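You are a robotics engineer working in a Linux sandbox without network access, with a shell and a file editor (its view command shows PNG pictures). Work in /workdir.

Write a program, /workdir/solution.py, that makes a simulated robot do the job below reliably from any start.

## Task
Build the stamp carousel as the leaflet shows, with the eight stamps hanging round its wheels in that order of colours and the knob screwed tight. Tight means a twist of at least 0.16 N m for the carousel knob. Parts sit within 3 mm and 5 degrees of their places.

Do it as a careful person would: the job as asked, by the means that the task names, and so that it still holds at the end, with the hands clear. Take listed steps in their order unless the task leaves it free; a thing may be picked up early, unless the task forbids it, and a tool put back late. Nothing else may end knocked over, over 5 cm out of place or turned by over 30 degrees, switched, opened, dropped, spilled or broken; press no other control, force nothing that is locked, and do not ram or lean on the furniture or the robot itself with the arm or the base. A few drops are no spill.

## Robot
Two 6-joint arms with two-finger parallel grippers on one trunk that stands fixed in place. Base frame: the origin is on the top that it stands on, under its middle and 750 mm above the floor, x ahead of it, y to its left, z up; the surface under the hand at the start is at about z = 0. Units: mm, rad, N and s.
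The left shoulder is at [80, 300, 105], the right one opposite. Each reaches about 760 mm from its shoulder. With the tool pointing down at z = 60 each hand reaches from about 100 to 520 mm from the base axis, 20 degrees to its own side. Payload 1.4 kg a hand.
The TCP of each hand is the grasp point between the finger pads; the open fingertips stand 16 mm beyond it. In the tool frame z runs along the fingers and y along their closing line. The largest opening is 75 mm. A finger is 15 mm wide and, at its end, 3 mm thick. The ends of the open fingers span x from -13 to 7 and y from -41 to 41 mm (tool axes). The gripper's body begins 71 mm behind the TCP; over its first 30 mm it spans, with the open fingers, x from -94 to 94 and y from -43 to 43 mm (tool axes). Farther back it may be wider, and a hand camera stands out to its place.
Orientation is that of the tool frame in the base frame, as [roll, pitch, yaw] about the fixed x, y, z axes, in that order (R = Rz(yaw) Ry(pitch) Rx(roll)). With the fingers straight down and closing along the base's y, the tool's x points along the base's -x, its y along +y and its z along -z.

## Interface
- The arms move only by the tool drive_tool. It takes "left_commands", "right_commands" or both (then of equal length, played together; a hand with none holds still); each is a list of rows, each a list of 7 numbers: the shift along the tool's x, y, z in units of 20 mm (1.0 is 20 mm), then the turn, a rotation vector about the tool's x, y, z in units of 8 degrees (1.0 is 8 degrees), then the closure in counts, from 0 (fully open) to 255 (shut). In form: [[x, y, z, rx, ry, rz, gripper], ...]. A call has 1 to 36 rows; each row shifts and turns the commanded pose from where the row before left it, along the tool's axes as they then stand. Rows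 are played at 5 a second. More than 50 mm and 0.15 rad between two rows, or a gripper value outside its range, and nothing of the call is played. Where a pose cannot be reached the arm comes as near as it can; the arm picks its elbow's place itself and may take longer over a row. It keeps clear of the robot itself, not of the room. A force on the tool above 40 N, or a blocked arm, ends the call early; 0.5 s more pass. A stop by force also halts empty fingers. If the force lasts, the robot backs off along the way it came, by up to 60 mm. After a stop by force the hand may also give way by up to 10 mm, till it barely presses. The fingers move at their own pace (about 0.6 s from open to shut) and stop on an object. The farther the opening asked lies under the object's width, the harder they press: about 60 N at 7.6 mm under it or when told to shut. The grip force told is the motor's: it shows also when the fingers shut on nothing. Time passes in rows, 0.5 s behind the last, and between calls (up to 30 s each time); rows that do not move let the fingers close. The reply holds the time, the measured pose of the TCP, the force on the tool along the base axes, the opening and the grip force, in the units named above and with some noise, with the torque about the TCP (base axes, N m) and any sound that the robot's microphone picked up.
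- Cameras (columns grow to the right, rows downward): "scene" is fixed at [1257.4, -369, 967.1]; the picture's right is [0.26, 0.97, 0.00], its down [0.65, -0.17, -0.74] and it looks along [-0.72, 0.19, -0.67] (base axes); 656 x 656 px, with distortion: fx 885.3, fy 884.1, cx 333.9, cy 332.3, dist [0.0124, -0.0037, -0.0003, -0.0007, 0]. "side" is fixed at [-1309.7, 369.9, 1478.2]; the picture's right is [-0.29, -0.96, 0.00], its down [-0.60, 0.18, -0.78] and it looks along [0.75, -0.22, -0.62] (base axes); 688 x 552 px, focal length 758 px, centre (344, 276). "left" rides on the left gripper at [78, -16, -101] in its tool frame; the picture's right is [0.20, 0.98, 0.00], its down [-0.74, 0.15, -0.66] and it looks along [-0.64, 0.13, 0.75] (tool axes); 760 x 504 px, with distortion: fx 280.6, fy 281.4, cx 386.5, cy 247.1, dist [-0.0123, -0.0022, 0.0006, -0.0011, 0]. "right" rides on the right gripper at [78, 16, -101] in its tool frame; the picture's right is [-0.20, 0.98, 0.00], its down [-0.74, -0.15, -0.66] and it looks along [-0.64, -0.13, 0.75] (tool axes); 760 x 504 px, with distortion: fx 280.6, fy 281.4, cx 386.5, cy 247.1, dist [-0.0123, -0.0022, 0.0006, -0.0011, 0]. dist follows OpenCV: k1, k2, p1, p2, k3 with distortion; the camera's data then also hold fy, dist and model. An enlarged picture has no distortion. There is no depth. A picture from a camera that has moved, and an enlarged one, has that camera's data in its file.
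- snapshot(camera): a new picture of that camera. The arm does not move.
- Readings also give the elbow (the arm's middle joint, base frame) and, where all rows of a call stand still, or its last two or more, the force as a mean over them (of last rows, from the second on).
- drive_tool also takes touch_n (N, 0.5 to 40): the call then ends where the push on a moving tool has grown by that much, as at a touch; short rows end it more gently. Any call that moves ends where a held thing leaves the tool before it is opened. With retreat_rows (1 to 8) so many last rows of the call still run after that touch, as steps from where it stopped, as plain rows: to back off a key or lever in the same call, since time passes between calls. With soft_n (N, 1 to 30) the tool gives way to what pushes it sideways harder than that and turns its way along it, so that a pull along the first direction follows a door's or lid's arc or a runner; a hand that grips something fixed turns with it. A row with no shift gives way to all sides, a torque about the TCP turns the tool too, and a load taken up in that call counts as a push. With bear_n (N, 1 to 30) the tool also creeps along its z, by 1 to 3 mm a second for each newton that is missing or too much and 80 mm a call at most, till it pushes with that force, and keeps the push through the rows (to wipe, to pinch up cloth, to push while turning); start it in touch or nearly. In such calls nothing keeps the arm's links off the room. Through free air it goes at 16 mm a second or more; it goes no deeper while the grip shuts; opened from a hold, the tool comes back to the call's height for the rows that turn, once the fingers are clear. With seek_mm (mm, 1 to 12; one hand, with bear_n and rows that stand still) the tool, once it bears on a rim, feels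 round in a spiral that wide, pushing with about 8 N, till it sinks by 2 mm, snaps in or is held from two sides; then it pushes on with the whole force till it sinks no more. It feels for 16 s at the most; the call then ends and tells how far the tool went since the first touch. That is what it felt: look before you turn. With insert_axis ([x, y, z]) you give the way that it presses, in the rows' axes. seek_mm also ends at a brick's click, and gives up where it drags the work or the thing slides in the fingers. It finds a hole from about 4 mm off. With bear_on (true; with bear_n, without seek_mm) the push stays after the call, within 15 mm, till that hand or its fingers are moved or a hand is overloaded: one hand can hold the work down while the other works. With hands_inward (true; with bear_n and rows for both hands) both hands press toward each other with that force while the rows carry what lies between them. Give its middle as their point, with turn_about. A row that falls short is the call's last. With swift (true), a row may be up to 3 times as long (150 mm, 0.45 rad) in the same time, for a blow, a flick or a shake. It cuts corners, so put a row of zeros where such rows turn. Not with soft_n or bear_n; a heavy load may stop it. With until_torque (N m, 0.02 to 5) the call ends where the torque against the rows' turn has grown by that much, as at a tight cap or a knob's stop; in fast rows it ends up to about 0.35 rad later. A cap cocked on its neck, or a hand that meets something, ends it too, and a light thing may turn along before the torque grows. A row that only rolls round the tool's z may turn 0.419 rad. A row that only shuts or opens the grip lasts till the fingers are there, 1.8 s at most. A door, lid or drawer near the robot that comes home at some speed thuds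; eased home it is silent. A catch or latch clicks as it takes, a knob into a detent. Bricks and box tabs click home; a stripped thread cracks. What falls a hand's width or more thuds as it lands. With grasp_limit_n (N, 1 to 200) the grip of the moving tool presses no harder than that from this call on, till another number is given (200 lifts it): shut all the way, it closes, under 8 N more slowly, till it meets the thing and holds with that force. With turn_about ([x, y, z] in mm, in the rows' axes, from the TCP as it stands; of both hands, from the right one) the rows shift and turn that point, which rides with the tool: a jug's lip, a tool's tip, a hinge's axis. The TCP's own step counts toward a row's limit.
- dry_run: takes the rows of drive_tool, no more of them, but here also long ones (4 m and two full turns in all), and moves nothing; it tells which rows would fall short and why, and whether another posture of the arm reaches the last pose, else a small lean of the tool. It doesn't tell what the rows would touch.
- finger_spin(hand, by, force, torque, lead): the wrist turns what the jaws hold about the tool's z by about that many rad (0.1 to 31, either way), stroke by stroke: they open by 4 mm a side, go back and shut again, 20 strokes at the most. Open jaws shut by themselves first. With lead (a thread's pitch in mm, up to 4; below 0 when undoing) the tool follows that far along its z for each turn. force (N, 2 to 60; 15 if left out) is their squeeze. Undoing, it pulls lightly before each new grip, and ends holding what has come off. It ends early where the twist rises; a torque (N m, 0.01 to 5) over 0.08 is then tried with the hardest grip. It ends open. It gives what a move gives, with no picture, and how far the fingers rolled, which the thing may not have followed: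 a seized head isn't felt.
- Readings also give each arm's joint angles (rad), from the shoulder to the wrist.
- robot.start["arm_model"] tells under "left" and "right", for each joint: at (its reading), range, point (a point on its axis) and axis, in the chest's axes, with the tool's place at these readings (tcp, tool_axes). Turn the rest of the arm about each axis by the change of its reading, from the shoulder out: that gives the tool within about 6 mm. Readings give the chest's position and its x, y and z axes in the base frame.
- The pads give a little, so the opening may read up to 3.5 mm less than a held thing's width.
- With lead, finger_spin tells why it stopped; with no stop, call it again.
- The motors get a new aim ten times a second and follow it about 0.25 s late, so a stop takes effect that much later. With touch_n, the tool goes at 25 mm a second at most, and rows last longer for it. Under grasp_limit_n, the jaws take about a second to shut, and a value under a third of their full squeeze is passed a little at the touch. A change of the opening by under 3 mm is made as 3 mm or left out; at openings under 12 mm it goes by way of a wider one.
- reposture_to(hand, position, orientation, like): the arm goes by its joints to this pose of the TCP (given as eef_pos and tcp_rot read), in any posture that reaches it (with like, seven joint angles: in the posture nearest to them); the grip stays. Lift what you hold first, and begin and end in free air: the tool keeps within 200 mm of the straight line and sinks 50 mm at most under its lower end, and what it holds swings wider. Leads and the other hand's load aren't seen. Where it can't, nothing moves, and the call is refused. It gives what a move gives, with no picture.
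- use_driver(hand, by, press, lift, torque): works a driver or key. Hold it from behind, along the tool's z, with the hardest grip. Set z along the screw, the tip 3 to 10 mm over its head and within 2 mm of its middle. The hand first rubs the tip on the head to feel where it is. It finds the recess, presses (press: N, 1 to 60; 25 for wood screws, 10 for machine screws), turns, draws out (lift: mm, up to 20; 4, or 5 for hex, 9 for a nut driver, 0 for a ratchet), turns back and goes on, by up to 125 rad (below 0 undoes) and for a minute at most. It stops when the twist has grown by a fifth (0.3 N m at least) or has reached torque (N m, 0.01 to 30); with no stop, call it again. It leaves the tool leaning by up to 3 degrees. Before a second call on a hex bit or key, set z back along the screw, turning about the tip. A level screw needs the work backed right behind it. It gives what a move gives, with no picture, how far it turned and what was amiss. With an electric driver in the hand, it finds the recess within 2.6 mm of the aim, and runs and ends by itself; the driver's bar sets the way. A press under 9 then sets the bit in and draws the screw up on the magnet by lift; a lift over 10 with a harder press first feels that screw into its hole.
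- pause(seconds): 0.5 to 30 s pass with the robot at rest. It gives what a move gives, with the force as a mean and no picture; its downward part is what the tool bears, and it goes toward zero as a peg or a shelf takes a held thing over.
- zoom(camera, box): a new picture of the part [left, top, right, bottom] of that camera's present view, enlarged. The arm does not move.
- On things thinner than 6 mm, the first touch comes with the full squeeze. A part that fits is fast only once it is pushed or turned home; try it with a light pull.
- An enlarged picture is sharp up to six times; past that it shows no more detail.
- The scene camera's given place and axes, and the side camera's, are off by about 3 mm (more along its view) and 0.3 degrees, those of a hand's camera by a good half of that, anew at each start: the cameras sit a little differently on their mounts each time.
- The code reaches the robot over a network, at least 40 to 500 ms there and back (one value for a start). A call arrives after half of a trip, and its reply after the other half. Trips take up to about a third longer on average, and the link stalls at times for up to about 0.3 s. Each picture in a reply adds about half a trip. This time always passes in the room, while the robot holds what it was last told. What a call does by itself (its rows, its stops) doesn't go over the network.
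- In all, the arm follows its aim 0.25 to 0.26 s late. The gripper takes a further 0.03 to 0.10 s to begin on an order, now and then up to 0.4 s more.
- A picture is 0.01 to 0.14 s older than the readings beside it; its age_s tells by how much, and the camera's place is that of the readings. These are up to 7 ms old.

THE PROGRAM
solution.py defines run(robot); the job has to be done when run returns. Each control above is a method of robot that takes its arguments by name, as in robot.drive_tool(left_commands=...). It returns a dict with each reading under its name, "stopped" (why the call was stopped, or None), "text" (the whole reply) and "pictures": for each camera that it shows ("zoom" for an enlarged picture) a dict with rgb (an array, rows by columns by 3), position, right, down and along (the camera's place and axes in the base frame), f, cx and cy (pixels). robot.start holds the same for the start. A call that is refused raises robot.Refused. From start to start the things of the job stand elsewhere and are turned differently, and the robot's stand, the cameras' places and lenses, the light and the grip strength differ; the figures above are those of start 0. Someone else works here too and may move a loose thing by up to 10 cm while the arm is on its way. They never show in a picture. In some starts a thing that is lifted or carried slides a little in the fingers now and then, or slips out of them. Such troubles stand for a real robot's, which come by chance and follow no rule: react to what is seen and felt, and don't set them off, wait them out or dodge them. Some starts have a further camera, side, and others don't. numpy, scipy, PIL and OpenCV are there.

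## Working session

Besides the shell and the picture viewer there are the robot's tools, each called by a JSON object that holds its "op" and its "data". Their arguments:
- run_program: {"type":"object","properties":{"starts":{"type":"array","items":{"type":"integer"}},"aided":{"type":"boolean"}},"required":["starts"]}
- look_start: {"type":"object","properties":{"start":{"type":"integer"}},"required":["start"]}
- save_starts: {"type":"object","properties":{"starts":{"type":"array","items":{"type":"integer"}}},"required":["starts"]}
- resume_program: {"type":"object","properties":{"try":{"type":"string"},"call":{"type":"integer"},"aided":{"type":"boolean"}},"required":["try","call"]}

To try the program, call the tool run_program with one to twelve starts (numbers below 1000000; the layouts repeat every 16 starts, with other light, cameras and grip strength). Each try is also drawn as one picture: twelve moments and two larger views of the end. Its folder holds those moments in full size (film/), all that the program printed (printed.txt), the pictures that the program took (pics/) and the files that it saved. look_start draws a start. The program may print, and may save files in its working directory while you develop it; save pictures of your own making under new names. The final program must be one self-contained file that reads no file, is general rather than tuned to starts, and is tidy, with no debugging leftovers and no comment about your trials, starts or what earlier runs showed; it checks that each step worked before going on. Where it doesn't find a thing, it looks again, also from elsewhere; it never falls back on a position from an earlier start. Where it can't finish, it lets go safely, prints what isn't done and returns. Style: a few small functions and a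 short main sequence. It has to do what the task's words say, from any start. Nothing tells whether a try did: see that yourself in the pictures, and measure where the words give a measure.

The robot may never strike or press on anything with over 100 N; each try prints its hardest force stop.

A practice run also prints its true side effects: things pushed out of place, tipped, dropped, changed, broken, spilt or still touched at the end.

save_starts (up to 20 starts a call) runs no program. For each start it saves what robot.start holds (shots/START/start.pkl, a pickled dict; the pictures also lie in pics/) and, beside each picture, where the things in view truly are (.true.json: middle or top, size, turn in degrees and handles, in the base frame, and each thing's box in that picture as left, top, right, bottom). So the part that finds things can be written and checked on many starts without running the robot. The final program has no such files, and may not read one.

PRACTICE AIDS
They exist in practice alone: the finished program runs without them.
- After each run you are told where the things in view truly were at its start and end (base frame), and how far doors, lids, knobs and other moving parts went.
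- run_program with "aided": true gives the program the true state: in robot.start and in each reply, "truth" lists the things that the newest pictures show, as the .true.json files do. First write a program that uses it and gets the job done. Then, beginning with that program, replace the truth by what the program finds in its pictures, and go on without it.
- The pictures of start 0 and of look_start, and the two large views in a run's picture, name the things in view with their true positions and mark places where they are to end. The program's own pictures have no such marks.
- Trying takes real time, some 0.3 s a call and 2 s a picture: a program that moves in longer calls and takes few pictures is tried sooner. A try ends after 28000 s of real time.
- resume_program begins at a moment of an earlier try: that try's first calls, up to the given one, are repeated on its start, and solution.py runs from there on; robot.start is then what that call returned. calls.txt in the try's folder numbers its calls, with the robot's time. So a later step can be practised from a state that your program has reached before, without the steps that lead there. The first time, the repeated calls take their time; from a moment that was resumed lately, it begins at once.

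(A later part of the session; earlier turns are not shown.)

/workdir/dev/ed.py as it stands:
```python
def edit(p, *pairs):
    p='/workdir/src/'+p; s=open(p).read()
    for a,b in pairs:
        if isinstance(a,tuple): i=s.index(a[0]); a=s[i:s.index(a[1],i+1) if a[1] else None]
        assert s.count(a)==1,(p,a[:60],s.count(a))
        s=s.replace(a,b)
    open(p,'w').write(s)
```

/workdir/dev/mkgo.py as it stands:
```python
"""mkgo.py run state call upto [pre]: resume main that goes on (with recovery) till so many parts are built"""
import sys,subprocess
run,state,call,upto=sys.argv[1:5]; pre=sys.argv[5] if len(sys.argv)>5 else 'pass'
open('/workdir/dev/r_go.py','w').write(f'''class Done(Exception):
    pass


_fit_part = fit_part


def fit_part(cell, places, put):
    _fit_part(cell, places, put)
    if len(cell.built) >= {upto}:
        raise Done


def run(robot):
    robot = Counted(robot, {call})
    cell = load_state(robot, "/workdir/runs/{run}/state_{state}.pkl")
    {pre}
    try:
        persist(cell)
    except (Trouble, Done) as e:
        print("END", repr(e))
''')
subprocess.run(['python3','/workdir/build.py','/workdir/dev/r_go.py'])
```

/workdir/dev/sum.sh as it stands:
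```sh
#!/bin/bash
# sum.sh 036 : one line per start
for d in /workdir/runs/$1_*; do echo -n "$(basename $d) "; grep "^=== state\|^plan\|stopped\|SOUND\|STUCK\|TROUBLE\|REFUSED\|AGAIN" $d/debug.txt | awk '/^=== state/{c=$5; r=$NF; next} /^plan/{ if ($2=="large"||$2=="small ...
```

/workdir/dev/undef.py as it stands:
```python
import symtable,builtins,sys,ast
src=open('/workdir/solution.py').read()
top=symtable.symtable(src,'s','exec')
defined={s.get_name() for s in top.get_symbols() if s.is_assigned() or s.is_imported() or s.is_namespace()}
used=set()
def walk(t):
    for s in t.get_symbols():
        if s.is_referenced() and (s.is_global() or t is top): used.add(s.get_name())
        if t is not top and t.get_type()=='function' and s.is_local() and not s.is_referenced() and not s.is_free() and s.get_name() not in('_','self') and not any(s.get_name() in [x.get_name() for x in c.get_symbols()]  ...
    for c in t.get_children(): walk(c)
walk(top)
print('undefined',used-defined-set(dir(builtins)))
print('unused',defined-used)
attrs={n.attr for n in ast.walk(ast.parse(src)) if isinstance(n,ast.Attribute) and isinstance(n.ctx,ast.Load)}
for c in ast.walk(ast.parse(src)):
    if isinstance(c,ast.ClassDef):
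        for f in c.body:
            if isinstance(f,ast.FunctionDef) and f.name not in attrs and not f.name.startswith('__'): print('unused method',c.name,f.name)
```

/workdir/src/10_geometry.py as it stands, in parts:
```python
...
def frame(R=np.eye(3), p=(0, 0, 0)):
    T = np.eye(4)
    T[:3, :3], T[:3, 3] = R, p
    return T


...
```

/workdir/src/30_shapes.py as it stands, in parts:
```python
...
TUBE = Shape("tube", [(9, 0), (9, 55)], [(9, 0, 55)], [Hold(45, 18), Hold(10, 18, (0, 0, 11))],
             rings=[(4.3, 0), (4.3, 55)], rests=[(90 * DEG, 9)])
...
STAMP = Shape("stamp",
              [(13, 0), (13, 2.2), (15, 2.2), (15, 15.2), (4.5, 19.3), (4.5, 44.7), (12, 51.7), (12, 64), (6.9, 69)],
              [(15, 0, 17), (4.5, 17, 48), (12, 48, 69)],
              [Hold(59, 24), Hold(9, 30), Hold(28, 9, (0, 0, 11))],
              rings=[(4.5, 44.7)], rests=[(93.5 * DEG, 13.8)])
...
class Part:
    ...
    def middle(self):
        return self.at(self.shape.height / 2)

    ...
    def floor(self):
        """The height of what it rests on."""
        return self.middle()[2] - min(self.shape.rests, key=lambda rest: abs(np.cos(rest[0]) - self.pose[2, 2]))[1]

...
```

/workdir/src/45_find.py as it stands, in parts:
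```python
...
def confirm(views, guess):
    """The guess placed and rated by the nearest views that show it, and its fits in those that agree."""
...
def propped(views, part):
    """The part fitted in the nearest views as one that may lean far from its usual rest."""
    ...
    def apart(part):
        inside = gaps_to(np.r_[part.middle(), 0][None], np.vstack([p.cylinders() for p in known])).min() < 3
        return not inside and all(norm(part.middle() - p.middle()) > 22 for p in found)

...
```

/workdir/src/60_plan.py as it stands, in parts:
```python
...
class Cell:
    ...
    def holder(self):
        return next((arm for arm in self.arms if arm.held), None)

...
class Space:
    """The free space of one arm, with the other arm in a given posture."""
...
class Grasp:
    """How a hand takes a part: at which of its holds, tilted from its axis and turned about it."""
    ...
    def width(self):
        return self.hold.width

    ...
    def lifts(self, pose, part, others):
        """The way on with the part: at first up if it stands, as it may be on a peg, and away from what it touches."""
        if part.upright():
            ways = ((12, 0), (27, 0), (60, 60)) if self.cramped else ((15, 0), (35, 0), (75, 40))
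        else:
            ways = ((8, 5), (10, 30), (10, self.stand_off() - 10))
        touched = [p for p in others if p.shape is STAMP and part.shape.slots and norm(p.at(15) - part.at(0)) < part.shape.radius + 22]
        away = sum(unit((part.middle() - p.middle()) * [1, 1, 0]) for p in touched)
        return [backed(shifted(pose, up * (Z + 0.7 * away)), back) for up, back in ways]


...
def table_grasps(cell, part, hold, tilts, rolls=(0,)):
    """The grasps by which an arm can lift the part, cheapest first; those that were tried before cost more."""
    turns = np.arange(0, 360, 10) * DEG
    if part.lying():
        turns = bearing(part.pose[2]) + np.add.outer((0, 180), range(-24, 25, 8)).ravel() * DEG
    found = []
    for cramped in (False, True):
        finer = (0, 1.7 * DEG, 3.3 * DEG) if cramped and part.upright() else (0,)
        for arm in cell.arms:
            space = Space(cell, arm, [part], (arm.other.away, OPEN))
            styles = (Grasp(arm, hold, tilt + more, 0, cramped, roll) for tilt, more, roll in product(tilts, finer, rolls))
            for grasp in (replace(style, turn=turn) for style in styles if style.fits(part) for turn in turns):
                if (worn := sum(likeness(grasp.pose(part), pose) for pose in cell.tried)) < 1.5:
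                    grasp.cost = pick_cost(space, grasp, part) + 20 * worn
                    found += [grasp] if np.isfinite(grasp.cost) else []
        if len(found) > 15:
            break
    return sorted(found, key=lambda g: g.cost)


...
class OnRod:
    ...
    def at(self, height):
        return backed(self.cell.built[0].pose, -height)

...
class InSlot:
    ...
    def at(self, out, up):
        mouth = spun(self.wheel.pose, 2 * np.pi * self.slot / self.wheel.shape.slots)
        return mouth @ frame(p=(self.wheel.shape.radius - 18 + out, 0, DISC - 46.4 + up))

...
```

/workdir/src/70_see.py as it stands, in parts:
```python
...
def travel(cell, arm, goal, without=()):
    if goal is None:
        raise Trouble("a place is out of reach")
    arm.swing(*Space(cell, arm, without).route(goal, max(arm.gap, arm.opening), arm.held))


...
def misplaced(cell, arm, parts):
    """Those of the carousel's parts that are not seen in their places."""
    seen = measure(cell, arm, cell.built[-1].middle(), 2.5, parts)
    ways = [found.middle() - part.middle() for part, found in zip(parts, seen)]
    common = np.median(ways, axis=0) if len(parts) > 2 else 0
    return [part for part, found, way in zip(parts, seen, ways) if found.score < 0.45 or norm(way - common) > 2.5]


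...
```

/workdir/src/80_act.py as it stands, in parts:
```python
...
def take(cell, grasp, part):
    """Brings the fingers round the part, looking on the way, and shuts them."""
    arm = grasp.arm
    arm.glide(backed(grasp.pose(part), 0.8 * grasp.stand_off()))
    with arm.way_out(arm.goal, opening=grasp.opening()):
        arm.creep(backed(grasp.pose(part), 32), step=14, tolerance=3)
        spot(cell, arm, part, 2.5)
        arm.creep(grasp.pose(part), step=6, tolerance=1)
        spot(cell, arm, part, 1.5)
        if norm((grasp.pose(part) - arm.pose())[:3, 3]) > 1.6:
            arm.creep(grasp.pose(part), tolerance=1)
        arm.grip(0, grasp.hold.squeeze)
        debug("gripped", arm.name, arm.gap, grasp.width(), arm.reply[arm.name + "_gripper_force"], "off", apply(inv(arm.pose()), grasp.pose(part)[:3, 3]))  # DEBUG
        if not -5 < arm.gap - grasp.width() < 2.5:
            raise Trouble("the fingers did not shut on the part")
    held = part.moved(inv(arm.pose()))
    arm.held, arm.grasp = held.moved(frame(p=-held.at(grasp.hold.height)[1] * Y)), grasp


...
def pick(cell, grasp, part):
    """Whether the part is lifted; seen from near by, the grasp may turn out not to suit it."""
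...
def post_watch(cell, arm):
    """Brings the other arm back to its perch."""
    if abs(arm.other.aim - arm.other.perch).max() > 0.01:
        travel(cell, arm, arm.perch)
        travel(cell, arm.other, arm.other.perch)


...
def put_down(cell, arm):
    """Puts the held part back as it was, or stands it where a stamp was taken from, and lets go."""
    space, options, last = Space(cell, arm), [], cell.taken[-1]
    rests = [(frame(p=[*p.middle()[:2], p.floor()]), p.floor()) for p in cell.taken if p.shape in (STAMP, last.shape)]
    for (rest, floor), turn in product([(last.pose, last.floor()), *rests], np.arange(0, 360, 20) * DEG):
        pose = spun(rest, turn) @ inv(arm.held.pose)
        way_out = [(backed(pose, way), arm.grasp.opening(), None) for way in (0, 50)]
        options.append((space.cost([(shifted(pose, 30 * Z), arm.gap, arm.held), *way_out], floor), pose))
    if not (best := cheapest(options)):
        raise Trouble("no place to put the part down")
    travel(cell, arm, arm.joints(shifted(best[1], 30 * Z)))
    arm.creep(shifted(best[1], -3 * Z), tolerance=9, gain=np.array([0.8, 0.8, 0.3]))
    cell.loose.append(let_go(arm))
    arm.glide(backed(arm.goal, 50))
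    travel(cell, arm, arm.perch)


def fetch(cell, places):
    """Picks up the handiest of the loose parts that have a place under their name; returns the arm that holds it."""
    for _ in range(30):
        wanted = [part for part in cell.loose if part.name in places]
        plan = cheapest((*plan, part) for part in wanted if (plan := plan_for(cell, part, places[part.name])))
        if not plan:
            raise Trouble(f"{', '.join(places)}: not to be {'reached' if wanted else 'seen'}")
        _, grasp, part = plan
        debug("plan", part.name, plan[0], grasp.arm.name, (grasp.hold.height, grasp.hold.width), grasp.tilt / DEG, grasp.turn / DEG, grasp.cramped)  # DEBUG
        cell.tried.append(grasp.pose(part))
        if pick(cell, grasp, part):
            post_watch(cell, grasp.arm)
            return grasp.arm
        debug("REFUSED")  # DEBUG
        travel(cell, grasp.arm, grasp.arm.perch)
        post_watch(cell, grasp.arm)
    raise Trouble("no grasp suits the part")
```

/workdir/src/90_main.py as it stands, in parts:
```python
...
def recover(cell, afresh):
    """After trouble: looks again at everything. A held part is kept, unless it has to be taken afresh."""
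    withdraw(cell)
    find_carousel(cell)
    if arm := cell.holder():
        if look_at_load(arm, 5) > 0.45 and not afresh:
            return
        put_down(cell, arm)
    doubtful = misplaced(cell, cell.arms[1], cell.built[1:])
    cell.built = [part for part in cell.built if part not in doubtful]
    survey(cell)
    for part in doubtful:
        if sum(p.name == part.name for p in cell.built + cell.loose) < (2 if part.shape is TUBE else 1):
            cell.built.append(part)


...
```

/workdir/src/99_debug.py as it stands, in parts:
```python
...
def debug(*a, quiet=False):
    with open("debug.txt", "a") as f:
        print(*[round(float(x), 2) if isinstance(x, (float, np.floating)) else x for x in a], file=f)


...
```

View /workdir/start0/pics/000_scene.png

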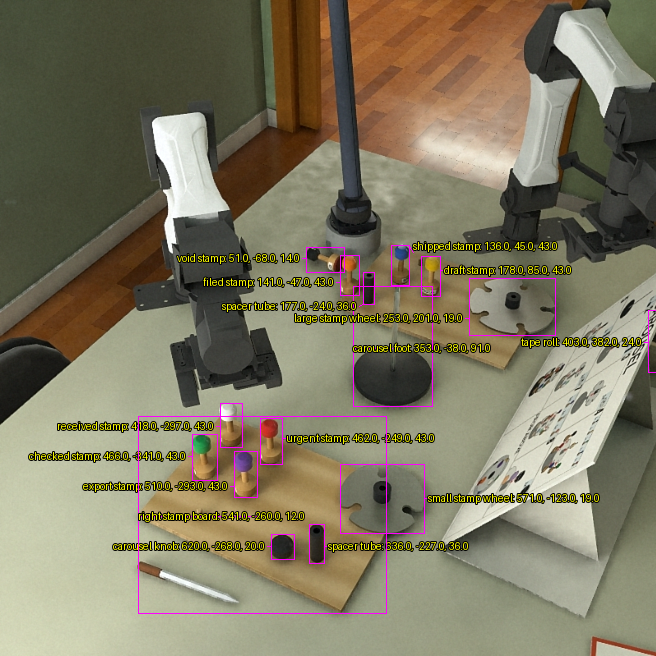

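```bash
cd /workdir && ls runs | tail -20; ls runs/047_start2018 | head -40; cat src/45_find.py
```

```text
040_start3
040_start44
041_start44
042_start44
043_start33
043_start37
043_start40
043_start42
043_start45
044_start42
045_start42
046_start42
047_start2008
047_start2010
047_start2018
047_start2020
047_start2023
048_start2010
049_start2010
050_start2023
calls.txt
dbg
debug.txt
film
film.png
pics
printed.txt
solution.py
state_01.pkl
state_02.pkl
state_03.pkl
state_04.pkl
state_05.pkl
state_06.pkl
state_07.pkl
state_08.pkl
state_09.pkl
state_10.pkl
state_11.pkl
state_12.pkl
state_13.pkl
state_trouble0.pkl
state_trouble1.pkl
state_trouble2.pkl
state_trouble3.pkl
state_trouble4.pkl
state_trouble5.pkl
# ---------------------------------------------------------------- finding things

STEP, TILE = 4, 15
UNSHIFTED = np.zeros((1, 1, 3))
GRID = np.stack(np.meshgrid(np.arange(-80, 820, STEP), np.arange(-690, 690, STEP), [4], indexing="ij"), -1)[:, :, 0]


def resting(shape, rest, place, yaw):
    """A part at rest on a surface at the place; yaw is where its top points if it lies."""
    R = rot(yaw * Z) @ rot(rest[0] * Y)
    return Part(shape, frame(R, place + rest[1] * Z - shape.height / 2 * R[:, 2]))


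def scan(view, shape, rest, blur=2.5):
    """For each place of GRID: how well the shape at rest fits there (NaN if out of view), and at which yaw."""
    lying = abs(np.sin(rest[0])) > 0.5
    yaws = np.arange(0, 180 if shape is TUBE else 360, 15) * DEG if lying else [0.0]
    middles = GRID + rest[1] * Z
    seen = view.sees(middles) & (norm(middles - view.eye(), axis=2) < 750)
    fits, turns = np.full(seen.shape, np.nan), np.zeros(seen.shape)
    for i, j in product(*(range(0, n, TILE) for n in seen.shape)):
        tile = np.s_[i:i + TILE, j:j + TILE]
        places = middles[tile][seen[tile]]
        if len(places):
            centre, scores = places.mean(0), []
            for yaw in yaws:
                R = rot(yaw * Z) @ rot(rest[0] * Y)
                points, tangents = shape.sketch((view.eye() - centre) @ R)
                scores.append(view.scores(centre + points @ R.T, tangents @ R.T, (places - centre)[:, None], blur))
            fits[tile][seen[tile]], turns[tile][seen[tile]] = np.max(scores, 0), np.take(yaws, np.argmax(scores, 0))
    tone = view.tone_at(shape, GRID + (10 if shape is FOOT else rest[1]) * Z)
    if shape is KNOB:
        tone *= 1 - np.mean([view.tone_at(shape, middles + 32 * level(a)) for a in np.arange(8) * np.pi / 4], 0)
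    return fits * (0.3 + 0.7 * maximum_filter(tone, 3)), turns


def peaks(fits, count):
    fits = np.nan_to_num(fits)
    cells = np.argwhere((fits == maximum_filter(fits, 7)) & (fits > 0.05))
    return sorted(map(tuple, cells), key=lambda c: -fits[c])[:count]


def fit_foot(view, foot):
    """Fits the foot in a view whose camera may be off by several degrees."""
    for sigma in ([10, 10, 10, 0.05, 0.05, 0], [3, 3, 3, 0.02, 0.02, 0]):
        foot = fit(view, foot, spread(sigma))
    return foot


def find_foot(view):
    """The best fit of the foot anywhere in a view that is not calibrated yet."""
    told, guesses = view.pose, []
    for error in np.arange(-7.5, 8, 2.5) * DEG:
        view.pose = told @ frame(rot(error * X))
        fits = scan(view, FOOT, FOOT.rests[0], 3)[0]
        for peak in peaks(fits, 2):
            guesses.append((fits[peak], resting(FOOT, FOOT.rests[0], GRID[peak], 0).moved(told @ inv(view.pose))))
    view.pose = told
    found = [fit_foot(view, foot) for _, foot in sorted(guesses, key=lambda g: -g[0])[:6]]
    for foot in found:
        foot.score *= looks_right(view, foot)
    return max(found, key=lambda foot: foot.score, default=None)


def looks_right(view, part):
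    """From 0 to 1: whether the part has its tone and, if it is all black, stands out from what is around it."""
    solid = part.cylinders()[-1:] if part.shape.slots else part.cylinders()[:1 if part.shape is FOOT else 2]
    inside, near, far = (view.silhouette(solid, margin) & view.mask for margin in (-2, 2, 6))
    own, around = (view.tone(part.shape)[area].sum(dtype=float) / (area.sum() + 1) for area in (inside, far & ~near))
    return np.clip(0.3 + 1.4 * own if part.shape is STAMP or part.shape.slots else 0.4 + own - around, 0.3, 1)


def turned_to_fit(view, wheel):
    """The wheel turned so that its slots lie on the picture's."""
    yaws = np.arange(-180, 180, 2 * wheel.shape.slots) * DEG / wheel.shape.slots
    turned = [wheel.turned(yaw) for yaw in yaws]
    points, tangents = wheel.shape.slotted_rim(1.5)
    return max(turned, key=lambda w: view.scores(apply(w.pose, points), tangents @ w.pose[:3, :3].T, UNSHIFTED, 2))


def rest_doubt(part, reach):
    """How far a part at rest may be off."""
    lean = 0.07 if part.lying() or part.leaning() else 0.004
    return spread([reach] * 3 + [lean, lean, 0.02 * bool(part.shape.slots)], part.pose[:3, :3])


def fit_resting(view, guess):
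    """Fits a part at rest, and rates the fit."""
    part = fit(view, guess, rest_doubt(guess, 4))
    if guess.shape.slots:
        part = fit(view, turned_to_fit(view, part), rest_doubt(part, 1))
    in_sight = view.sees(part.spine()).mean()
    part.score *= looks_right(view, part) * min(1, in_sight + 0.3)
    return part


def guesses(views, shape, rest, count):
    """The likeliest places of a shape at this rest, as two views agree on them."""
    fits, turns = np.nan_to_num(np.array([scan(view, shape, rest) for view in views])).swapaxes(0, 1)
    agreed = cv2.GaussianBlur(np.sort(maximum_filter(fits, (1, 3, 3)), 0)[-2:].mean(0), (0, 0), 1)
    found = []
    for i, j in peaks(agreed, count):
        yaw = turns[fits[:, i, j].argmax(), i, j]
        ends = (0, np.pi) if 1 < rest[0] < 2 and shape is not TUBE else (0,)
        found += [resting(shape, rest, GRID[i, j], yaw + end) for end in ends]
    return found


def nearest_views(views, part):
    return sorted((v for v in views if v.sees(part.middle())), key=lambda v: norm(part.middle() - v.eye()))


def confirm(views, guess):
    """The guess placed and rated by the nearest views that show it, and its fits in those that agree."""
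    fits = sorted(((fit_resting(v, guess), v) for v in nearest_views(views, guess)[:4]), key=lambda f: -f[0].score)
    if not fits:
        return guess, []
    best = fits[0][0]
    score = 0.6 * best.score + 0.4 * (fits[1][0].score if len(fits) > 1 else 0.4)
    fits = [(part, view) for part, view in fits if part.score >= 0.7 * best.score]
    weights, places = [np.diag([0.01, 0.01, 1])], [guess.middle()]
    for part, view in fits:
        ray = unit(part.middle() - view.eye())
        weights.append(np.eye(3) - 0.97 * np.outer(ray, ray))
        places.append(part.middle())
    middle = np.linalg.solve(sum(weights), sum(w @ p for w, p in zip(weights, places)))
    colour = np.median([v.colour(part.at(59), 6) / (v.colour(part.at(30), 2).mean() + 1) for part, v in fits], axis=0)
    return Part(guess.shape, shifted(best.pose, middle - best.middle()), guess.shape.name, colour, score), fits


def propped(views, part):
    """The part fitted in the nearest views as one that may lean far from its usual rest."""
    for view in nearest_views(views, part)[:2]:
        guess = part
        for reach, lean in ((8, 0.18), (4, 0.1)):
            guess = fit(view, guess, spread([reach] * 3 + [lean, lean, 0], guess.pose[:3, :3]))
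        yield guess


def find_parts(views, shape, count, known):
    """Up to count parts of the shape besides the known ones; they are then covered in the views."""
    found, doubtful = [], []

    def apart(part):
        inside = gaps_to(np.r_[part.middle(), 0][None], np.vstack([p.cylinders() for p in known])).min() < 3
        return not inside and all(norm(part.middle() - p.middle()) > 22 for p in found)

    def accept(candidates, least):
        for part, fits in sorted(candidates, key=lambda c: -c[0].score):
            if len(found) < count and part.score > least and apart(part):
                found.append(part)
                for fitted, view in fits:
                    view.cover(fitted.cylinders())

    for rest in shape.rests:
        if len(found) < count:
            candidates = [confirm(views, g) for g in guesses(views, shape, rest, count - len(found) + 5)]
            debug("candidates", shape.height, rest, np.array([c[0].score for c in candidates]))  # DEBUG
            accept(candidates, 0.94 if shape is KNOB else 0.8)
            doubtful += candidates
    if len(found) < count:
        likeliest = sorted((part for part, _ in doubtful if apart(part)), key=lambda p: -p.score)[:count - len(found) + 6]
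        doubtful += [confirm(views, guess) for part in likeliest for guess in propped(views, part)]
        debug("leaning", np.array([c[0].score for c in doubtful[-2 * len(likeliest):]]))  # DEBUG
    accept(doubtful, 0.6)
    return found


def name_stamps(stamps, names):
    """Gives each stamp the one of these colours that its head has, judged against its wooden neck."""
    misfit = np.log([s.colour + 0.05 for s in stamps])[:, None] - np.log([np.add(COLOURS[n], 0.05) for n in names])
    misfit -= 0.5 * misfit.mean(2, keepdims=True)
    for i, j in zip(*linear_sum_assignment((misfit ** 2).sum(2))):
        stamps[i].name = names[j]
```

```bash
cd /workdir && cat > /tmp/e1.py <<'EOF'
import sys; sys.path.insert(0,'/workdir/dev')
from ed import edit
edit('80_act.py',
 ("        if not -5 < arm.gap - grasp.width() < 2.5:\n", "        if not -5 < arm.gap - grasp.width() < (6 if grasp.roll else 2.5):\n"),
 ('''    """Puts the held part back as it was, or stands it where a stamp was taken from, and lets go."""
    space, options, last = Space(cell, arm), [], cell.taken[-1]
    rests = [(frame(p=[*p.middle()[:2], p.floor()]), p.floor()) for p in cell.taken if p.shape in (STAMP, last.shape)]
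''','''    """Puts the held part back as it was, or stands it where another was taken from (tubes stand on pegs)."""
    space, options, last = Space(cell, arm), [], cell.taken[-1]
    rests = [(frame(p=[*p.middle()[:2], p.floor()]), p.floor()) for p in cell.taken if p.shape is not TUBE]
'''),
 ('''        if pick(cell, grasp, part):
            post_watch(cell, grasp.arm)
            return grasp.arm
        debug("REFUSED")  # DEBUG
        travel(cell, grasp.arm, grasp.arm.perch)
        post_watch(cell, grasp.arm)
''','''        if not pick(cell, grasp, part):
            debug("REFUSED")  # DEBUG
            travel(cell, grasp.arm, grasp.arm.perch)
        post_watch(cell, grasp.arm)
        if cell.holder() and not grasp.roll:
            return grasp.arm
        if cell.holder():
            put_down(cell, grasp.arm)
'''))
edit('60_plan.py',
 ('''        touched = [p for p in others if p.shape is STAMP and part.shape.slots and norm(p.at(15) - part.at(0)) < part.shape.radius + 22]
''','''        stamps = [p for p in others if p.shape is STAMP and part.shape.slots]
        touched = [p for p in stamps if norm(p.at(15) - part.at(0)) < part.shape.radius + 22]
'''),
 ('''            styles = (Grasp(arm, hold, tilt + more, 0, cramped, roll) for tilt, more, roll in product(tilts, finer, rolls))
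''','''            styles = (Grasp(arm, hold, tilt + more, 0, cramped, roll)
                      for tilt, more, roll in product(tilts, finer, rolls))
'''))
edit('45_find.py',
 ('''        likeliest = sorted((part for part, _ in doubtful if apart(part)), key=lambda p: -p.score)[:count - len(found) + 6]
        doubtful += [confirm(views, guess) for part in likeliest for guess in propped(views, part)]
        debug("leaning", np.array([c[0].score for c in doubtful[-2 * len(likeliest):]]))  # DEBUG
''','''        likeliest = sorted((part for part, _ in doubtful if apart(part)), key=lambda p: -p.score)
        doubtful += [confirm(views, g) for part in likeliest[:count - len(found) + 6] for g in propped(views, part)]
        debug("leaning", np.array([c[0].score for c in doubtful[-2 * (count - len(found) + 6):]]))  # DEBUG
'''))
EOF
python3 /tmp/e1.py; grep -n "TROUBLE\|=== state" runs/047_start2018/debug.txt | tail -14; python3 dev/mkgo.py 047_start2018 trouble3 896 14; python3 dev/undef.py | tail -2
```

```text
346:=== state 08 call 500 time 682.5 715.4 real 1066
386:=== state 09 call 571 time 808.6 780.9 real 1199
418:=== state 10 call 617 time 808.6 862.1 real 1273
449:=== state 11 call 662 time 808.6 929.6 real 1359
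480:=== state 12 call 713 time 808.6 980.2 real 1434
511:=== state 13 call 760 time 808.6 1026.7 real 1494
519:TROUBLE a part is not where it was 770
520:=== state trouble2 call 770 time 808.6 1042.7 real 1511
594:TROUBLE knob: not to be reached 896
595:=== state trouble3 call 896 time 1260.9 1296.8 real 1772
669:TROUBLE knob: not to be reached 1022
670:=== state trouble4 call 1022 time 1521.9 1557.6 real 2026
744:TROUBLE knob: not to be reached 1148
745:=== state trouble5 call 1148 time 1781.6 1817.3 real 2285
2165 lines
undefined set()
unused {'run'}
```

{"op": "resume_program", "data": {"try": "047_start2018", "call": 896, "aided": true}}

```text
start 2018: the program ran to its end; ended at 1782 s after 234 calls; force stops 0; side effects: none; picture: runs/051_start2018/film.png
truly, at the start (base frame, mm): carousel foot middle [371.0, -48.0, 91.0], turned -47.0 degrees; spacer tube middle [82.0, 131.0, 28.0], turned 122.0 degrees; large stamp wheel middle [313.0, 123.0, 19.0], turned 135.0 degrees; urgent stamp middle [443.0, -225.0, 43.0], turned -41.0 degrees; shipped stamp middle [173.0, -25.0, 43.0], turned -45.0 degrees; checked stamp middle [450.0, -316.0, 43.0], turned -41.0 degrees; draft stamp middle [173.0, 67.0, 43.0], turned -45.0 degrees; void stamp middle [109.0, 68.0, 43.0], turned -62.0 degrees; spacer tube middle [645.0, -92.0, 8.0], turned -39.0 degrees; small stamp wheel middle [547.0, -164.0, 19.0], turned -41.0 degrees; filed stamp middle [214.0, 6.0, 43.0], turned -112.0 degrees; received stamp middle [400.0, -274.0, 43.0], turned -41.0 degrees; export stamp middle [492.0, -267.0, 43.0], turned -41.0 degrees; carousel knob middle [704.0, -240.0, 12.0], turned -129.0 degrees; tape roll middle [403.0, 382.0, 24.0], turned -135.0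 degrees; right stamp board middle [521.0, -233.0, 12.0], turned -41.0 degrees
truly, at the end (base frame, mm): carousel foot middle [371.0, -48.0, 91.0], turned -47.0 degrees; spacer tube middle [370.0, -48.0, 46.0], turned 49.0 degrees; large stamp wheel middle [370.0, -48.0, 84.0], turned 88.0 degrees; urgent stamp middle [327.0, -77.0, 65.0], turned -22.0 degrees; shipped stamp middle [385.0, -98.0, 65.0], turned -63.0 degrees; checked stamp middle [423.0, -50.0, 65.0], turned -58.0 degrees; draft stamp middle [388.0, 1.0, 65.0], turned 56.0 degrees; void stamp middle [329.0, -16.0, 65.0], turned -27.0 degrees; spacer tube middle [371.0, -48.0, 123.0], turned -57.0 degrees; small stamp wheel middle [371.0, -48.0, 161.0], turned -59.0 degrees; filed stamp middle [338.0, -68.0, 142.0], turned -138.0 degrees; received stamp middle [404.0, -67.0, 142.0], turned -31.0 degrees; export stamp middle [370.0, -9.0, 142.0], turned 4.0 degrees; carousel knob middle [371.0, -48.0, 191.0], turned -60.0 degrees; left stamp board middle [205.0, 99.0, 12.0], turned -45.0 degrees; tape roll middle [403.0, 382.0, 24.0], turned -135.0 degrees
Trouble: knob: not to be reached
END Done()
```

```bash
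cd /workdir && cut -c1-260 runs/051_start2018/debug.txt | grep -v "^route\|truth\|crept" | tail -50; ls runs/051_start2018/dbg | tail -30
```

```text
measure right [0.82 0.77 0.   0.  ] [0.01] [-0.84] [ 0.5 -4.3 -0.4 -0.1  0.  -0. ] [-0.1  4.8  0.3  0.1  0.2 -0.5]
measure right [0.83 0.77 0.   0.  ] [-0.23] [-0.22] [ 0.5 -1.3 -2.  -0.   0.6 -0. ] [-1.2  5.9  0.3 -0.   0.3 -0.3]
   CHECK large wheel 0.94 0.89 [ 1.    0.94 -1.11] [-0.07 -0.05 -0.06]
   CHECK black 0.93 0.82 [ 0.85  1.11 -0.64] [-0.66  0.08 -0.05]
   CHECK blue 0.95 1.0 [ 1.63  0.34 -0.91] [ 0.32 -0.74 -0.06]
   CHECK red 0.91 0.8 [ 0.92  0.75 -0.7 ] [ 0.13 -0.03 -0.06]
   CHECK green 1.0 0.0 [ 1.72  0.71 -0.19] [-0.01 -0.15 -0.06]
   CHECK yellow 0.69 0.86 [ 1.39  1.17 -0.88] [-0.63  0.68 -0.05]
   CHECK tube 0.38 0.87 [ 1.9   1.24 -0.71] [-0.33 -0.02  0.  ]
   CHECK small wheel 0.89 0.84 [ 1.46  1.1  -0.7 ] [-0.1  -0.07  0.11]
   CHECK purple 0.88 0.86 [ 1.42  1.99 -0.48] [-0.89 -0.92  0.12]
   CHECK orange 0.86 0.85 [ 1.14  0.64 -0.46] [0.15 0.06 0.11]
   CHECK white 0.8 0.89 [ 1.83  1.08 -0.4 ] [0.83 1.02 0.1 ]
   CHECK tube 0.0 0.31 [ 1.35  0.53 -0.13] [-0.31 -0.03  0.  ]
candidates 55.0 (0, np.float64(27.5)) [0.22 0.34 0.25 0.32 0.21 0.21]
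candidates 55.0 (1.5707963267948966, 9) [0.46 0.43 0.52 0.46 0.3  0.12]
leaning [0.32 0.52 0.53 0.43 0.36 0.4  0.26 0.38 0.37 0.31 0.34 0.5  0.21 0.21]
candidates 24.0 (0, np.float64(12.0)) [1.   0.32 0.31 0.38 0.14 0.3 ]
candidates 55.0 (0, np.float64(27.5)) [0.32 0.25 0.18 0.11 0.15 0.19]
candidates 55.0 (1.5707963267948966, 9) [0.27 0.15 0.44 0.55 0.38 0.29]
leaning [0.36 0.41 0.39 0.29 0.4  0.35 0.35 0.45 0.43 0.42 0.27 0.23 0.31 0.27]
candidates 24.0 (0, np.float64(12.0)) [1.   0.33 0.32 0.3  0.26 0.35]
candidates 55.0 (0, np.float64(27.5)) [0.38 0.16 0.18 0.26 0.15 0.16]
candidates 55.0 (1.5707963267948966, 9) [0.27 0.47 0.31 0.37 0.24 0.41]
leaning [0.55 0.32 0.49 0.48 0.47 0.42 0.44 0.33 0.42 0.42 0.25 0.22 0.19 0.23]
candidates 24.0 (0, np.float64(12.0)) [1.   0.24 0.23 0.25 0.13 0.32]
found knob [ 754.76 -318.07   14.68] [0. 0. 1.] 1.0
plan knob 160.71 right (16, 28) 53.3 340.0 True
spot right [0.95 0.47] [ 4.99 -1.14 -1.12] in hand [-1.59 -6.49 78.76] []
spot right [0.98] [0.29 0.08 0.03] in hand [ 2.68 -3.3  46.57] []
spot right [0.92] [0.01 1.02 0.7 ] in hand [ 5.01 -2.71 14.15] []
gripped right 29.4 28 22.2 off [-1.51  1.49  1.79]
load right 0.84 [-0.65  1.08  1.32] [-0.29  1.29  0.11]
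plan knob 21.05 right (16, 28) 30.0 330.0 False
spot right [1.   0.71] [-1.83 -4.5  -1.39] in hand [ 6.02  0.51 94.26] []
spot right [0.95] [0.31 0.22 0.54] in hand [ 2.26 -0.13 42.97] []
spot right [0.94] [ 0.22 -0.15  0.33] in hand [ 0.91 -0.3  11.15] []
gripped right 26.6 28 21.3 off [-1.03 -0.03 -0.19]
load right 0.95 [0.03 0.94 0.02] [-0.27 -0.28  0.09]
measure right [0.86 0.78 0.87 0.66] [-0.9 -0.6  0.7 -0.4  0.8 -0. ] [-0.] [-0.1] [-2.   1.3  4.1  0.4 -0.6 -0. ] [-0.   3.9 -3.5 -0.5  1.  -0.4]
over the thread [-0.87  0.75 23.  ] [2.12 1.34] [-2.0, -0.7, -0.6]
measure right [0.84 0.77 0.87 0.81] [-0.4  0.1  0.2  0.1  0.2 -0. ] [0.15] [0.11] [-0.3  0.1  0.1  0.1  0.   0. ] [ 0.4  4.  -3.7 -0.6  0.9 -0.5]
over the thread [ 0.49 -0.02  5.13] [0.5  0.41] [0.2, 0.8, -0.5]
measure right [0.83 0.77 0.86 0.83] [ 0.2  0.   0.  -0.   0.  -0. ] [-0.04] [0.02] [-0.1 -0.2  0.2  0.  -0.  -0. ] [ 0.6  4.2 -4.  -0.6  0.9 -0.5]
over the thread [-1.4  -0.48  0.04] [0.53 0.72] [-0.9, 0.0, -0.4]
measure right [0.84 0.77 0.9  0.7 ] [ 0.4  0.  -0.1 -0.3  0.3 -0. ] [0.01] [-0.04] [ 0.   0.2 -0.2 -0.1 -0.  -0. ] [ 0.7  4.  -3.8 -0.5  1.  -0.5]
over the thread [-0.4  -0.24 -3.42] [0.86 0.5 ] [0.7, 0.0, -0.9]
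measure right [0.85 0.78 0.   0.  ] [-0.23] [-0.15] [ 1.2 -1.6 -0.3  0.   0.1 -0. ] [-0.1  5.5 -3.7 -0.5  0.9 -0.3]
   CHECK knob 0.92 0.84 [-0.37 -0.2   0.18] [-0.27  0.66  0.  ]
=== state 14 call 1130 time 1751.2 1782.4 real 1525
019_survey.jpg
020_survey.jpg
021_survey.jpg
022_survey.jpg
023_survey.jpg
024_survey.jpg
025_survey.jpg
026_survey.jpg
027_survey.jpg
028_survey.jpg
029_survey.jpg
030_survey.jpg
031_spot.jpg
032_spot.jpg
033_spot.jpg
034_load.jpg
035_spot.jpg
036_spot.jpg
037_spot.jpg
038_load.jpg
039_measure.jpg
040_measure.jpg
041_measure.jpg
042_measure.jpg
043_measure.jpg
044_measure.jpg
045_measure.jpg
046_measure.jpg
047_measure.jpg
048_measure.jpg
```

```bash
cd /workdir && cat > /tmp/e1.py <<'EOF'
import sys; sys.path.insert(0,'/workdir/dev')
from ed import edit
edit('90_main.py',
 ('''    doubtful = misplaced(cell, cell.arms[1], cell.built[1:])
''','''    may_be_gone = [part for part in cell.built[1:] if part.shape is STAMP or part is cell.built[-1]]
    doubtful = misplaced(cell, cell.arms[1], may_be_gone)
'''))
EOF
python3 /tmp/e1.py; python3 build.py; python3 dev/undef.py | tail -2; cp -r src /tmp/src_052
python3 -c "print([n%16 for n in (3015,3018,3010,3017,3023)])"
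```

```text
2142 lines
undefined set()
unused {'run', 'load_state'}
[7, 10, 2, 9, 15]
```

{"op": "run_program", "data": {"starts": [3015,3018,3010,3017,3023], "aided": true}}

```text
start 3015: the program ran to its end; ended at 1472 s after 1164 calls; force stops 0; side effects: none; picture: runs/052_start3015/film.png
truly, at the start (base frame, mm): carousel foot middle [313.0, -4.0, 91.0], turned -94.0 degrees; spacer tube middle [241.0, 269.0, 36.0], turned 99.0 degrees; large stamp wheel middle [388.0, 184.0, 19.0], turned 2.0 degrees; urgent stamp middle [437.0, -314.0, 43.0], turned -133.0 degrees; shipped stamp middle [205.0, 160.0, 43.0], turned -90.0 degrees; checked stamp middle [193.0, -268.0, 43.0], turned -80.0 degrees; draft stamp middle [255.0, 318.0, 43.0], turned 26.0 degrees; void stamp middle [85.0, 167.0, 14.0], turned 78.0 degrees; spacer tube middle [391.0, -307.0, 36.0], turned 17.0 degrees; small stamp wheel middle [398.0, -189.0, 19.0], turned -148.0 degrees; filed stamp middle [270.0, 160.0, 43.0], turned -90.0 degrees; received stamp middle [181.0, -204.0, 43.0], turned -80.0 degrees; export stamp middle [257.0, -256.0, 43.0], turned -80.0 degrees; carousel knob middle [329.0, -316.0, 20.0], turned -80.0 degrees; left stamp board middle [315.0, 225.0, 12.0], turned -90.0 degrees; right stamp board middle [301.0, -248.0, 12.0], turned -80.0 degrees
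truly, at the end (base frame, mm): carousel foot middle [314.0, -3.0, 91.0], turned -94.0 degrees; spacer tube middle [314.0, -3.0, 123.0], turned 92.0 degrees; large stamp wheel middle [313.0, -2.0, 84.0], turned -23.0 degrees; urgent stamp middle [293.0, -51.0, 65.0], turned -79.0 degrees; shipped stamp middle [353.0, -37.0, 65.0], turned -97.0 degrees; checked stamp middle [359.0, 25.0, 65.0], turned -93.0 degrees; draft stamp middle [302.0, 48.0, 65.0], turned -80.0 degrees; void stamp middle [261.0, 2.0, 65.0], turned 119.0 degrees; spacer tube middle [314.0, -3.0, 46.0], turned 101.0 degrees; small stamp wheel middle [314.0, -3.0, 161.0], turned -114.0 degrees; filed stamp middle [318.0, -41.0, 142.0], turned -72.0 degrees; received stamp middle [345.0, 20.0, 142.0], turned -87.0 degrees; export stamp middle [278.0, 13.0, 142.0], turned -35.0 degrees; carousel knob middle [314.0, -3.0, 185.0], turned -13.0 degrees; right stamp board middle [301.0, -248.0, 12.0], turned -80.0 degrees; left stamp board middle [315.0, 225.0, 12.0], turned -90.0 degrees
The carousel is built and its knob is tight.

start 3018: the program ran to its end; ended at 1580 s after 1208 calls; force stops 0; side effects: none; picture: runs/052_start3018/film.png
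truly, at the start (base frame, mm): carousel foot middle [378.0, 160.0, 91.0], turned -111.0 degrees; spacer tube middle [257.0, 502.0, 28.0], turned -107.0 degrees; large stamp wheel middle [424.0, 347.0, 19.0], turned 10.0 degrees; urgent stamp middle [291.0, -46.0, 43.0], turned -85.0 degrees; shipped stamp middle [135.0, 317.0, 14.0], turned 80.0 degrees; checked stamp middle [232.0, -115.0, 43.0], turned -85.0 degrees; draft stamp middle [264.0, 319.0, 43.0], turned -71.0 degrees; void stamp middle [307.0, 400.0, 43.0], turned 159.0 degrees; spacer tube middle [272.0, -177.0, 36.0], turned -85.0 degrees; small stamp wheel middle [441.0, -22.0, 19.0], turned -8.0 degrees; filed stamp middle [249.0, 386.0, 43.0], turned 7.0 degrees; received stamp middle [384.0, -132.0, 43.0], turned -17.0 degrees; export stamp middle [436.0, -197.0, 43.0], turned -71.0 degrees; carousel knob middle [466.0, -122.0, 20.0], turned -32.0 degrees; ballpoint pen middle [321.0, -270.0, 4.0], turned -172.0 degrees; left stamp board middle [365.0, 375.0, 12.0], turned -90.0 degrees
truly, at the end (base frame, mm): carousel foot middle [379.0, 157.0, 91.0], turned -110.0 degrees; spacer tube middle [379.0, 157.0, 46.0], turned -147.0 degrees; large stamp wheel middle [379.0, 157.0, 84.0], turned -30.0 degrees; urgent stamp middle [374.0, 209.0, 65.0], turned -28.0 degrees; shipped stamp middle [328.0, 168.0, 65.0], turned 44.0 degrees; checked stamp middle [353.0, 112.0, 65.0], turned -86.0 degrees; draft stamp middle [414.0, 118.0, 65.0], turned -118.0 degrees; void stamp middle [428.0, 179.0, 65.0], turned 80.0 degrees; spacer tube middle [379.0, 157.0, 123.0], turned -11.0 degrees; small stamp wheel middle [379.0, 157.0, 161.0], turned -57.0 degrees; filed stamp middle [377.0, 195.0, 142.0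], turned -75.0 degrees; received stamp middle [346.0, 135.0, 142.0], turned 0.0 degrees; export stamp middle [413.0, 139.0, 142.0], turned -37.0 degrees; carousel knob middle [379.0, 157.0, 185.0], turned -14.0 degrees; right stamp board middle [340.0, -107.0, 12.0], turned -86.0 degrees; left stamp board middle [365.0, 375.0, 12.0], turned -90.0 degrees
truly, parts that move: file cover turns from 0 (shut) to 178 (open) degrees: -0 at the start, -0 to -0 on the way, -0 at the end
The carousel is built and its knob is tight.

start 3010: the program ran to its end; ended at 1503 s after 1125 calls; force stops 0; side effects: none; picture: runs/052_start3010/film.png
truly, at the start (base frame, mm): carousel foot middle [371.0, -48.0, 91.0], turned -47.0 degrees; spacer tube middle [82.0, 131.0, 28.0], turned 122.0 degrees; large stamp wheel middle [313.0, 123.0, 19.0], turned 135.0 degrees; urgent stamp middle [443.0, -225.0, 43.0], turned -41.0 degrees; shipped stamp middle [173.0, -25.0, 43.0], turned -45.0 degrees; checked stamp middle [450.0, -316.0, 43.0], turned -41.0 degrees; draft stamp middle [173.0, 67.0, 43.0], turned -45.0 degrees; void stamp middle [109.0, 68.0, 43.0], turned -62.0 degrees; spacer tube middle [645.0, -92.0, 8.0], turned -39.0 degrees; small stamp wheel middle [547.0, -164.0, 19.0], turned -41.0 degrees; filed stamp middle [214.0, 6.0, 43.0], turned -112.0 degrees; received stamp middle [400.0, -274.0, 43.0], turned -41.0 degrees; export stamp middle [492.0, -267.0, 43.0], turned -41.0 degrees; carousel knob middle [704.0, -240.0, 12.0], turned -129.0 degrees; tape roll middle [403.0, 382.0, 24.0], turned -135.0 degrees; right stamp board middle [521.0, -233.0, 12.0], turned -41.0 degrees
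truly, at the end (base frame, mm): carousel foot middle [372.0, -49.0, 91.0], turned -47.0 degrees; spacer tube middle [372.0, -49.0, 46.0], turned 62.0 degrees; large stamp wheel middle [372.0, -49.0, 84.0], turned 94.0 degrees; urgent stamp middle [332.0, -82.0, 65.0], turned -17.0 degrees; shipped stamp middle [391.0, -97.0, 65.0], turned -76.0 degrees; checked stamp middle [424.0, -46.0, 65.0], turned -53.0 degrees; draft stamp middle [385.0, 2.0, 65.0], turned -48.0 degrees; void stamp middle [328.0, -21.0, 65.0], turned -21.0 degrees; spacer tube middle [372.0, -49.0, 123.0], turned -70.0 degrees; small stamp wheel middle [372.0, -49.0, 161.0], turned -50.0 degrees; filed stamp middle [343.0, -74.0, 142.0], turned -129.0 degrees; received stamp middle [408.0, -62.0, 142.0], turned -30.0 degrees; export stamp middle [365.0, -11.0, 142.0], turned -1.0 degrees; carousel knob middle [372.0, -49.0, 185.0], turned -82.0 degrees; left stamp board middle [205.0, 99.0, 12.0], turned -45.0 degrees; tape roll middle [403.0, 382.0, 24.0], turned -135.0 degrees
The carousel is built and its knob is tight.

start 3017: the program ran to its end; ended at 1749 s after 1207 calls; force stops 0; side effects: none; picture: runs/052_start3017/film.png
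truly, at the start (base frame, mm): carousel foot middle [324.0, 116.0, 91.0], turned -80.0 degrees; spacer tube middle [202.0, 434.0, 28.0], turned 103.0 degrees; large stamp wheel middle [393.0, 308.0, 19.0], turned -93.0 degrees; urgent stamp middle [273.0, -106.0, 43.0], turned -86.0 degrees; shipped stamp middle [151.0, 260.0, 35.0], turned 127.0 degrees; checked stamp middle [213.0, -175.0, 43.0], turned -86.0 degrees; draft stamp middle [279.0, 314.0, 43.0], turned -93.0 degrees; void stamp middle [204.0, 338.0, 43.0], turned 137.0 degrees; spacer tube middle [252.0, -237.0, 36.0], turned -86.0 degrees; small stamp wheel middle [440.0, -204.0, 19.0], turned -5.0 degrees; filed stamp middle [236.0, 249.0, 43.0], turned 29.0 degrees; received stamp middle [463.0, -92.0, 43.0], turned 41.0 degrees; export stamp middle [366.0, -115.0, 43.0], turned 85.0 degrees; carousel knob middle [342.0, -239.0, 20.0], turned -86.0 degrees; left stamp board middle [324.0, 312.0, 12.0], turned -93.0 degrees; ballpoint pen middle [271.0, -320.0, 4.0], turned -172.0 degrees
truly, at the end (base frame, mm): carousel foot middle [325.0, 115.0, 91.0], turned -80.0 degrees; spacer tube middle [325.0, 115.0, 123.0], turned 28.0 degrees; large stamp wheel middle [325.0, 114.0, 84.0], turned -148.0 degrees; urgent stamp middle [322.0, 62.0, 65.0], turned -60.0 degrees; shipped stamp middle [374.0, 95.0, 65.0], turned 79.0 degrees; checked stamp middle [359.0, 154.0, 65.0], turned -51.0 degrees; draft stamp middle [297.0, 159.0, 65.0], turned -166.0 degrees; void stamp middle [275.0, 102.0, 65.0], turned 99.0 degrees; spacer tube middle [325.0, 115.0, 46.0], turned -103.0 degrees; small stamp wheel middle [325.0, 115.0, 161.0], turned -5.0 degrees; filed stamp middle [322.0, 76.0, 142.0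], turned 28.0 degrees; received stamp middle [360.0, 131.0, 142.0], turned 36.0 degrees; export stamp middle [294.0, 137.0, 142.0], turned 101.0 degrees; carousel knob middle [325.0, 115.0, 185.0], turned -50.0 degrees; left stamp board middle [324.0, 312.0, 12.0], turned -93.0 degrees; right stamp board middle [322.0, -168.0, 12.0], turned -86.0 degrees
The carousel is built and its knob is tight.

start 3023: the program ran to its end; ended at 1471 s after 1145 calls; force stops 0; side effects: none; picture: runs/052_start3023/film.png
truly, at the start (base frame, mm): carousel foot middle [336.0, -58.0, 91.0], turned -39.0 degrees; spacer tube middle [106.0, 92.0, 36.0], turned -45.0 degrees; large stamp wheel middle [253.0, 147.0, 19.0], turned -45.0 degrees; urgent stamp middle [444.0, -214.0, 43.0], turned -41.0 degrees; shipped stamp middle [159.0, 80.0, 43.0], turned 73.0 degrees; checked stamp middle [451.0, -306.0, 43.0], turned -41.0 degrees; draft stamp middle [216.0, 23.0, 43.0], turned -7.0 degrees; void stamp middle [117.0, 42.0, 43.0], turned -168.0 degrees; spacer tube middle [651.0, -290.0, 28.0], turned 77.0 degrees; small stamp wheel middle [606.0, -148.0, 19.0], turned 39.0 degrees; filed stamp middle [27.0, 157.0, 14.0], turned 55.0 degrees; received stamp middle [401.0, -263.0, 43.0], turned -41.0 degrees; export stamp middle [493.0, -257.0, 43.0], turned -41.0 degrees; carousel knob middle [587.0, -259.0, 20.0], turned -41.0 degrees; tape roll middle [403.0, 382.0, 24.0], turned -135.0 degrees; right stamp board middle [523.0, -223.0, 12.0], turned -41.0 degrees
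truly, at the end (base frame, mm): carousel foot middle [337.0, -59.0, 91.0], turned -40.0 degrees; spacer tube middle [337.0, -59.0, 46.0], turned -36.0 degrees; large stamp wheel middle [338.0, -58.0, 84.0], turned -72.0 degrees; urgent stamp middle [287.0, -75.0, 65.0], turned -15.0 degrees; shipped stamp middle [338.0, -111.0, 65.0], turned 22.0 degrees; checked stamp middle [387.0, -74.0, 65.0], turned 72.0 degrees; draft stamp middle [368.0, -16.0, 65.0], turned -24.0 degrees; void stamp middle [306.0, -17.0, 65.0], turned -110.0 degrees; spacer tube middle [337.0, -59.0, 123.0], turned 110.0 degrees; small stamp wheel middle [337.0, -58.0, 161.0], turned 48.0 degrees; filed stamp middle [300.0, -71.0, 142.0], turned 74.0 degrees; received stamp middle [366.0, -85.0, 142.0], turned -58.0 degrees; export stamp middle [345.0, -21.0, 142.0], turned 11.0 degrees; carousel knob middle [337.0, -59.0, 185.0], turned 25.0 degrees; left stamp board middle [205.0, 99.0, 12.0], turned -45.0 degrees; tape roll middle [403.0, 382.0, 24.0], turned -135.0 degrees
The carousel is built and its knob is tight.
```

```bash
cd /workdir; dev/sum.sh 052 | cut -c1-700; for d in runs/052_*; do echo $d; grep -c SOUND $d/debug.txt; grep "SOUND\|TROUBLE\|stopped\|STUCK\|REFUSED\|AGAIN" $d/debug.txt | cut -c1-200; done
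```

```text
052_start3010 tube(r) [SOUND 102 heard: thud] large(r) black(l) blue(r) yellow(l) red(r) green(r) tube*(r) small(r) orange(r) purple(r) white(r) knob(r) calls 722 real 1345
052_start3015 tube(r) [SOUND 102 heard: thud] large(l) red(r) green(l) blue(r) yellow(l) black*(l) tube(r) small(r) orange(r) purple(l) white(l) knob(r) calls 783 real 1416
052_start3017 tube(l) large(l) [SOUND 142 heard: thud] red(r) green(l) yellow(l) blue(r) [REFUSED] blue(r) [REFUSED] black(l) blue(r) [REFUSED] blue(r) [REFUSED] blue(r) [REFUSED] blue(r) [REFUSED] blue(r) [REFUSED] blue(r) [REFUSED] blue(r) [REFUSED] blue(r) [REFUSED] blue(r) [REFUSED] blue(r) [REFUSED] blue(r) [REFUSED] blue(r) [REFUSED] blue(r) [REFUSED] blue(r) [REFUSED] blue(r) [REFUSED] blue(r) tube(l) small(r) orange(r) purple(l) white(r) knob(r) calls 806 real 1792
052_start3018 tube(l) large(l) red(l) green(r) yellow(l) black(l) blue*(l) [REFUSED] blue*(l) [REFUSED] blue*(l) [REFUSED] blue*(l) tube(l) small(l) white(r) purple(l) orange(l) knob(l) calls 800 real 1551
052_start3023 tube(l) large(l) yellow(l) black(l) blue(r) red(r) green(r) tube(r) small(r) purple(r) white(r) orange*(l) knob(r) calls 731 real 1321
runs/052_start3010
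1
SOUND 102 heard: thud
runs/052_start3015
1
SOUND 102 heard: thud
runs/052_start3017
1
SOUND 142 heard: thud
REFUSED
REFUSED
REFUSED
REFUSED
REFUSED
REFUSED
REFUSED
REFUSED
REFUSED
REFUSED
REFUSED
REFUSED
REFUSED
REFUSED
REFUSED
REFUSED
REFUSED
runs/052_start3018
0
REFUSED
REFUSED
REFUSED
runs/052_start3023
0
```

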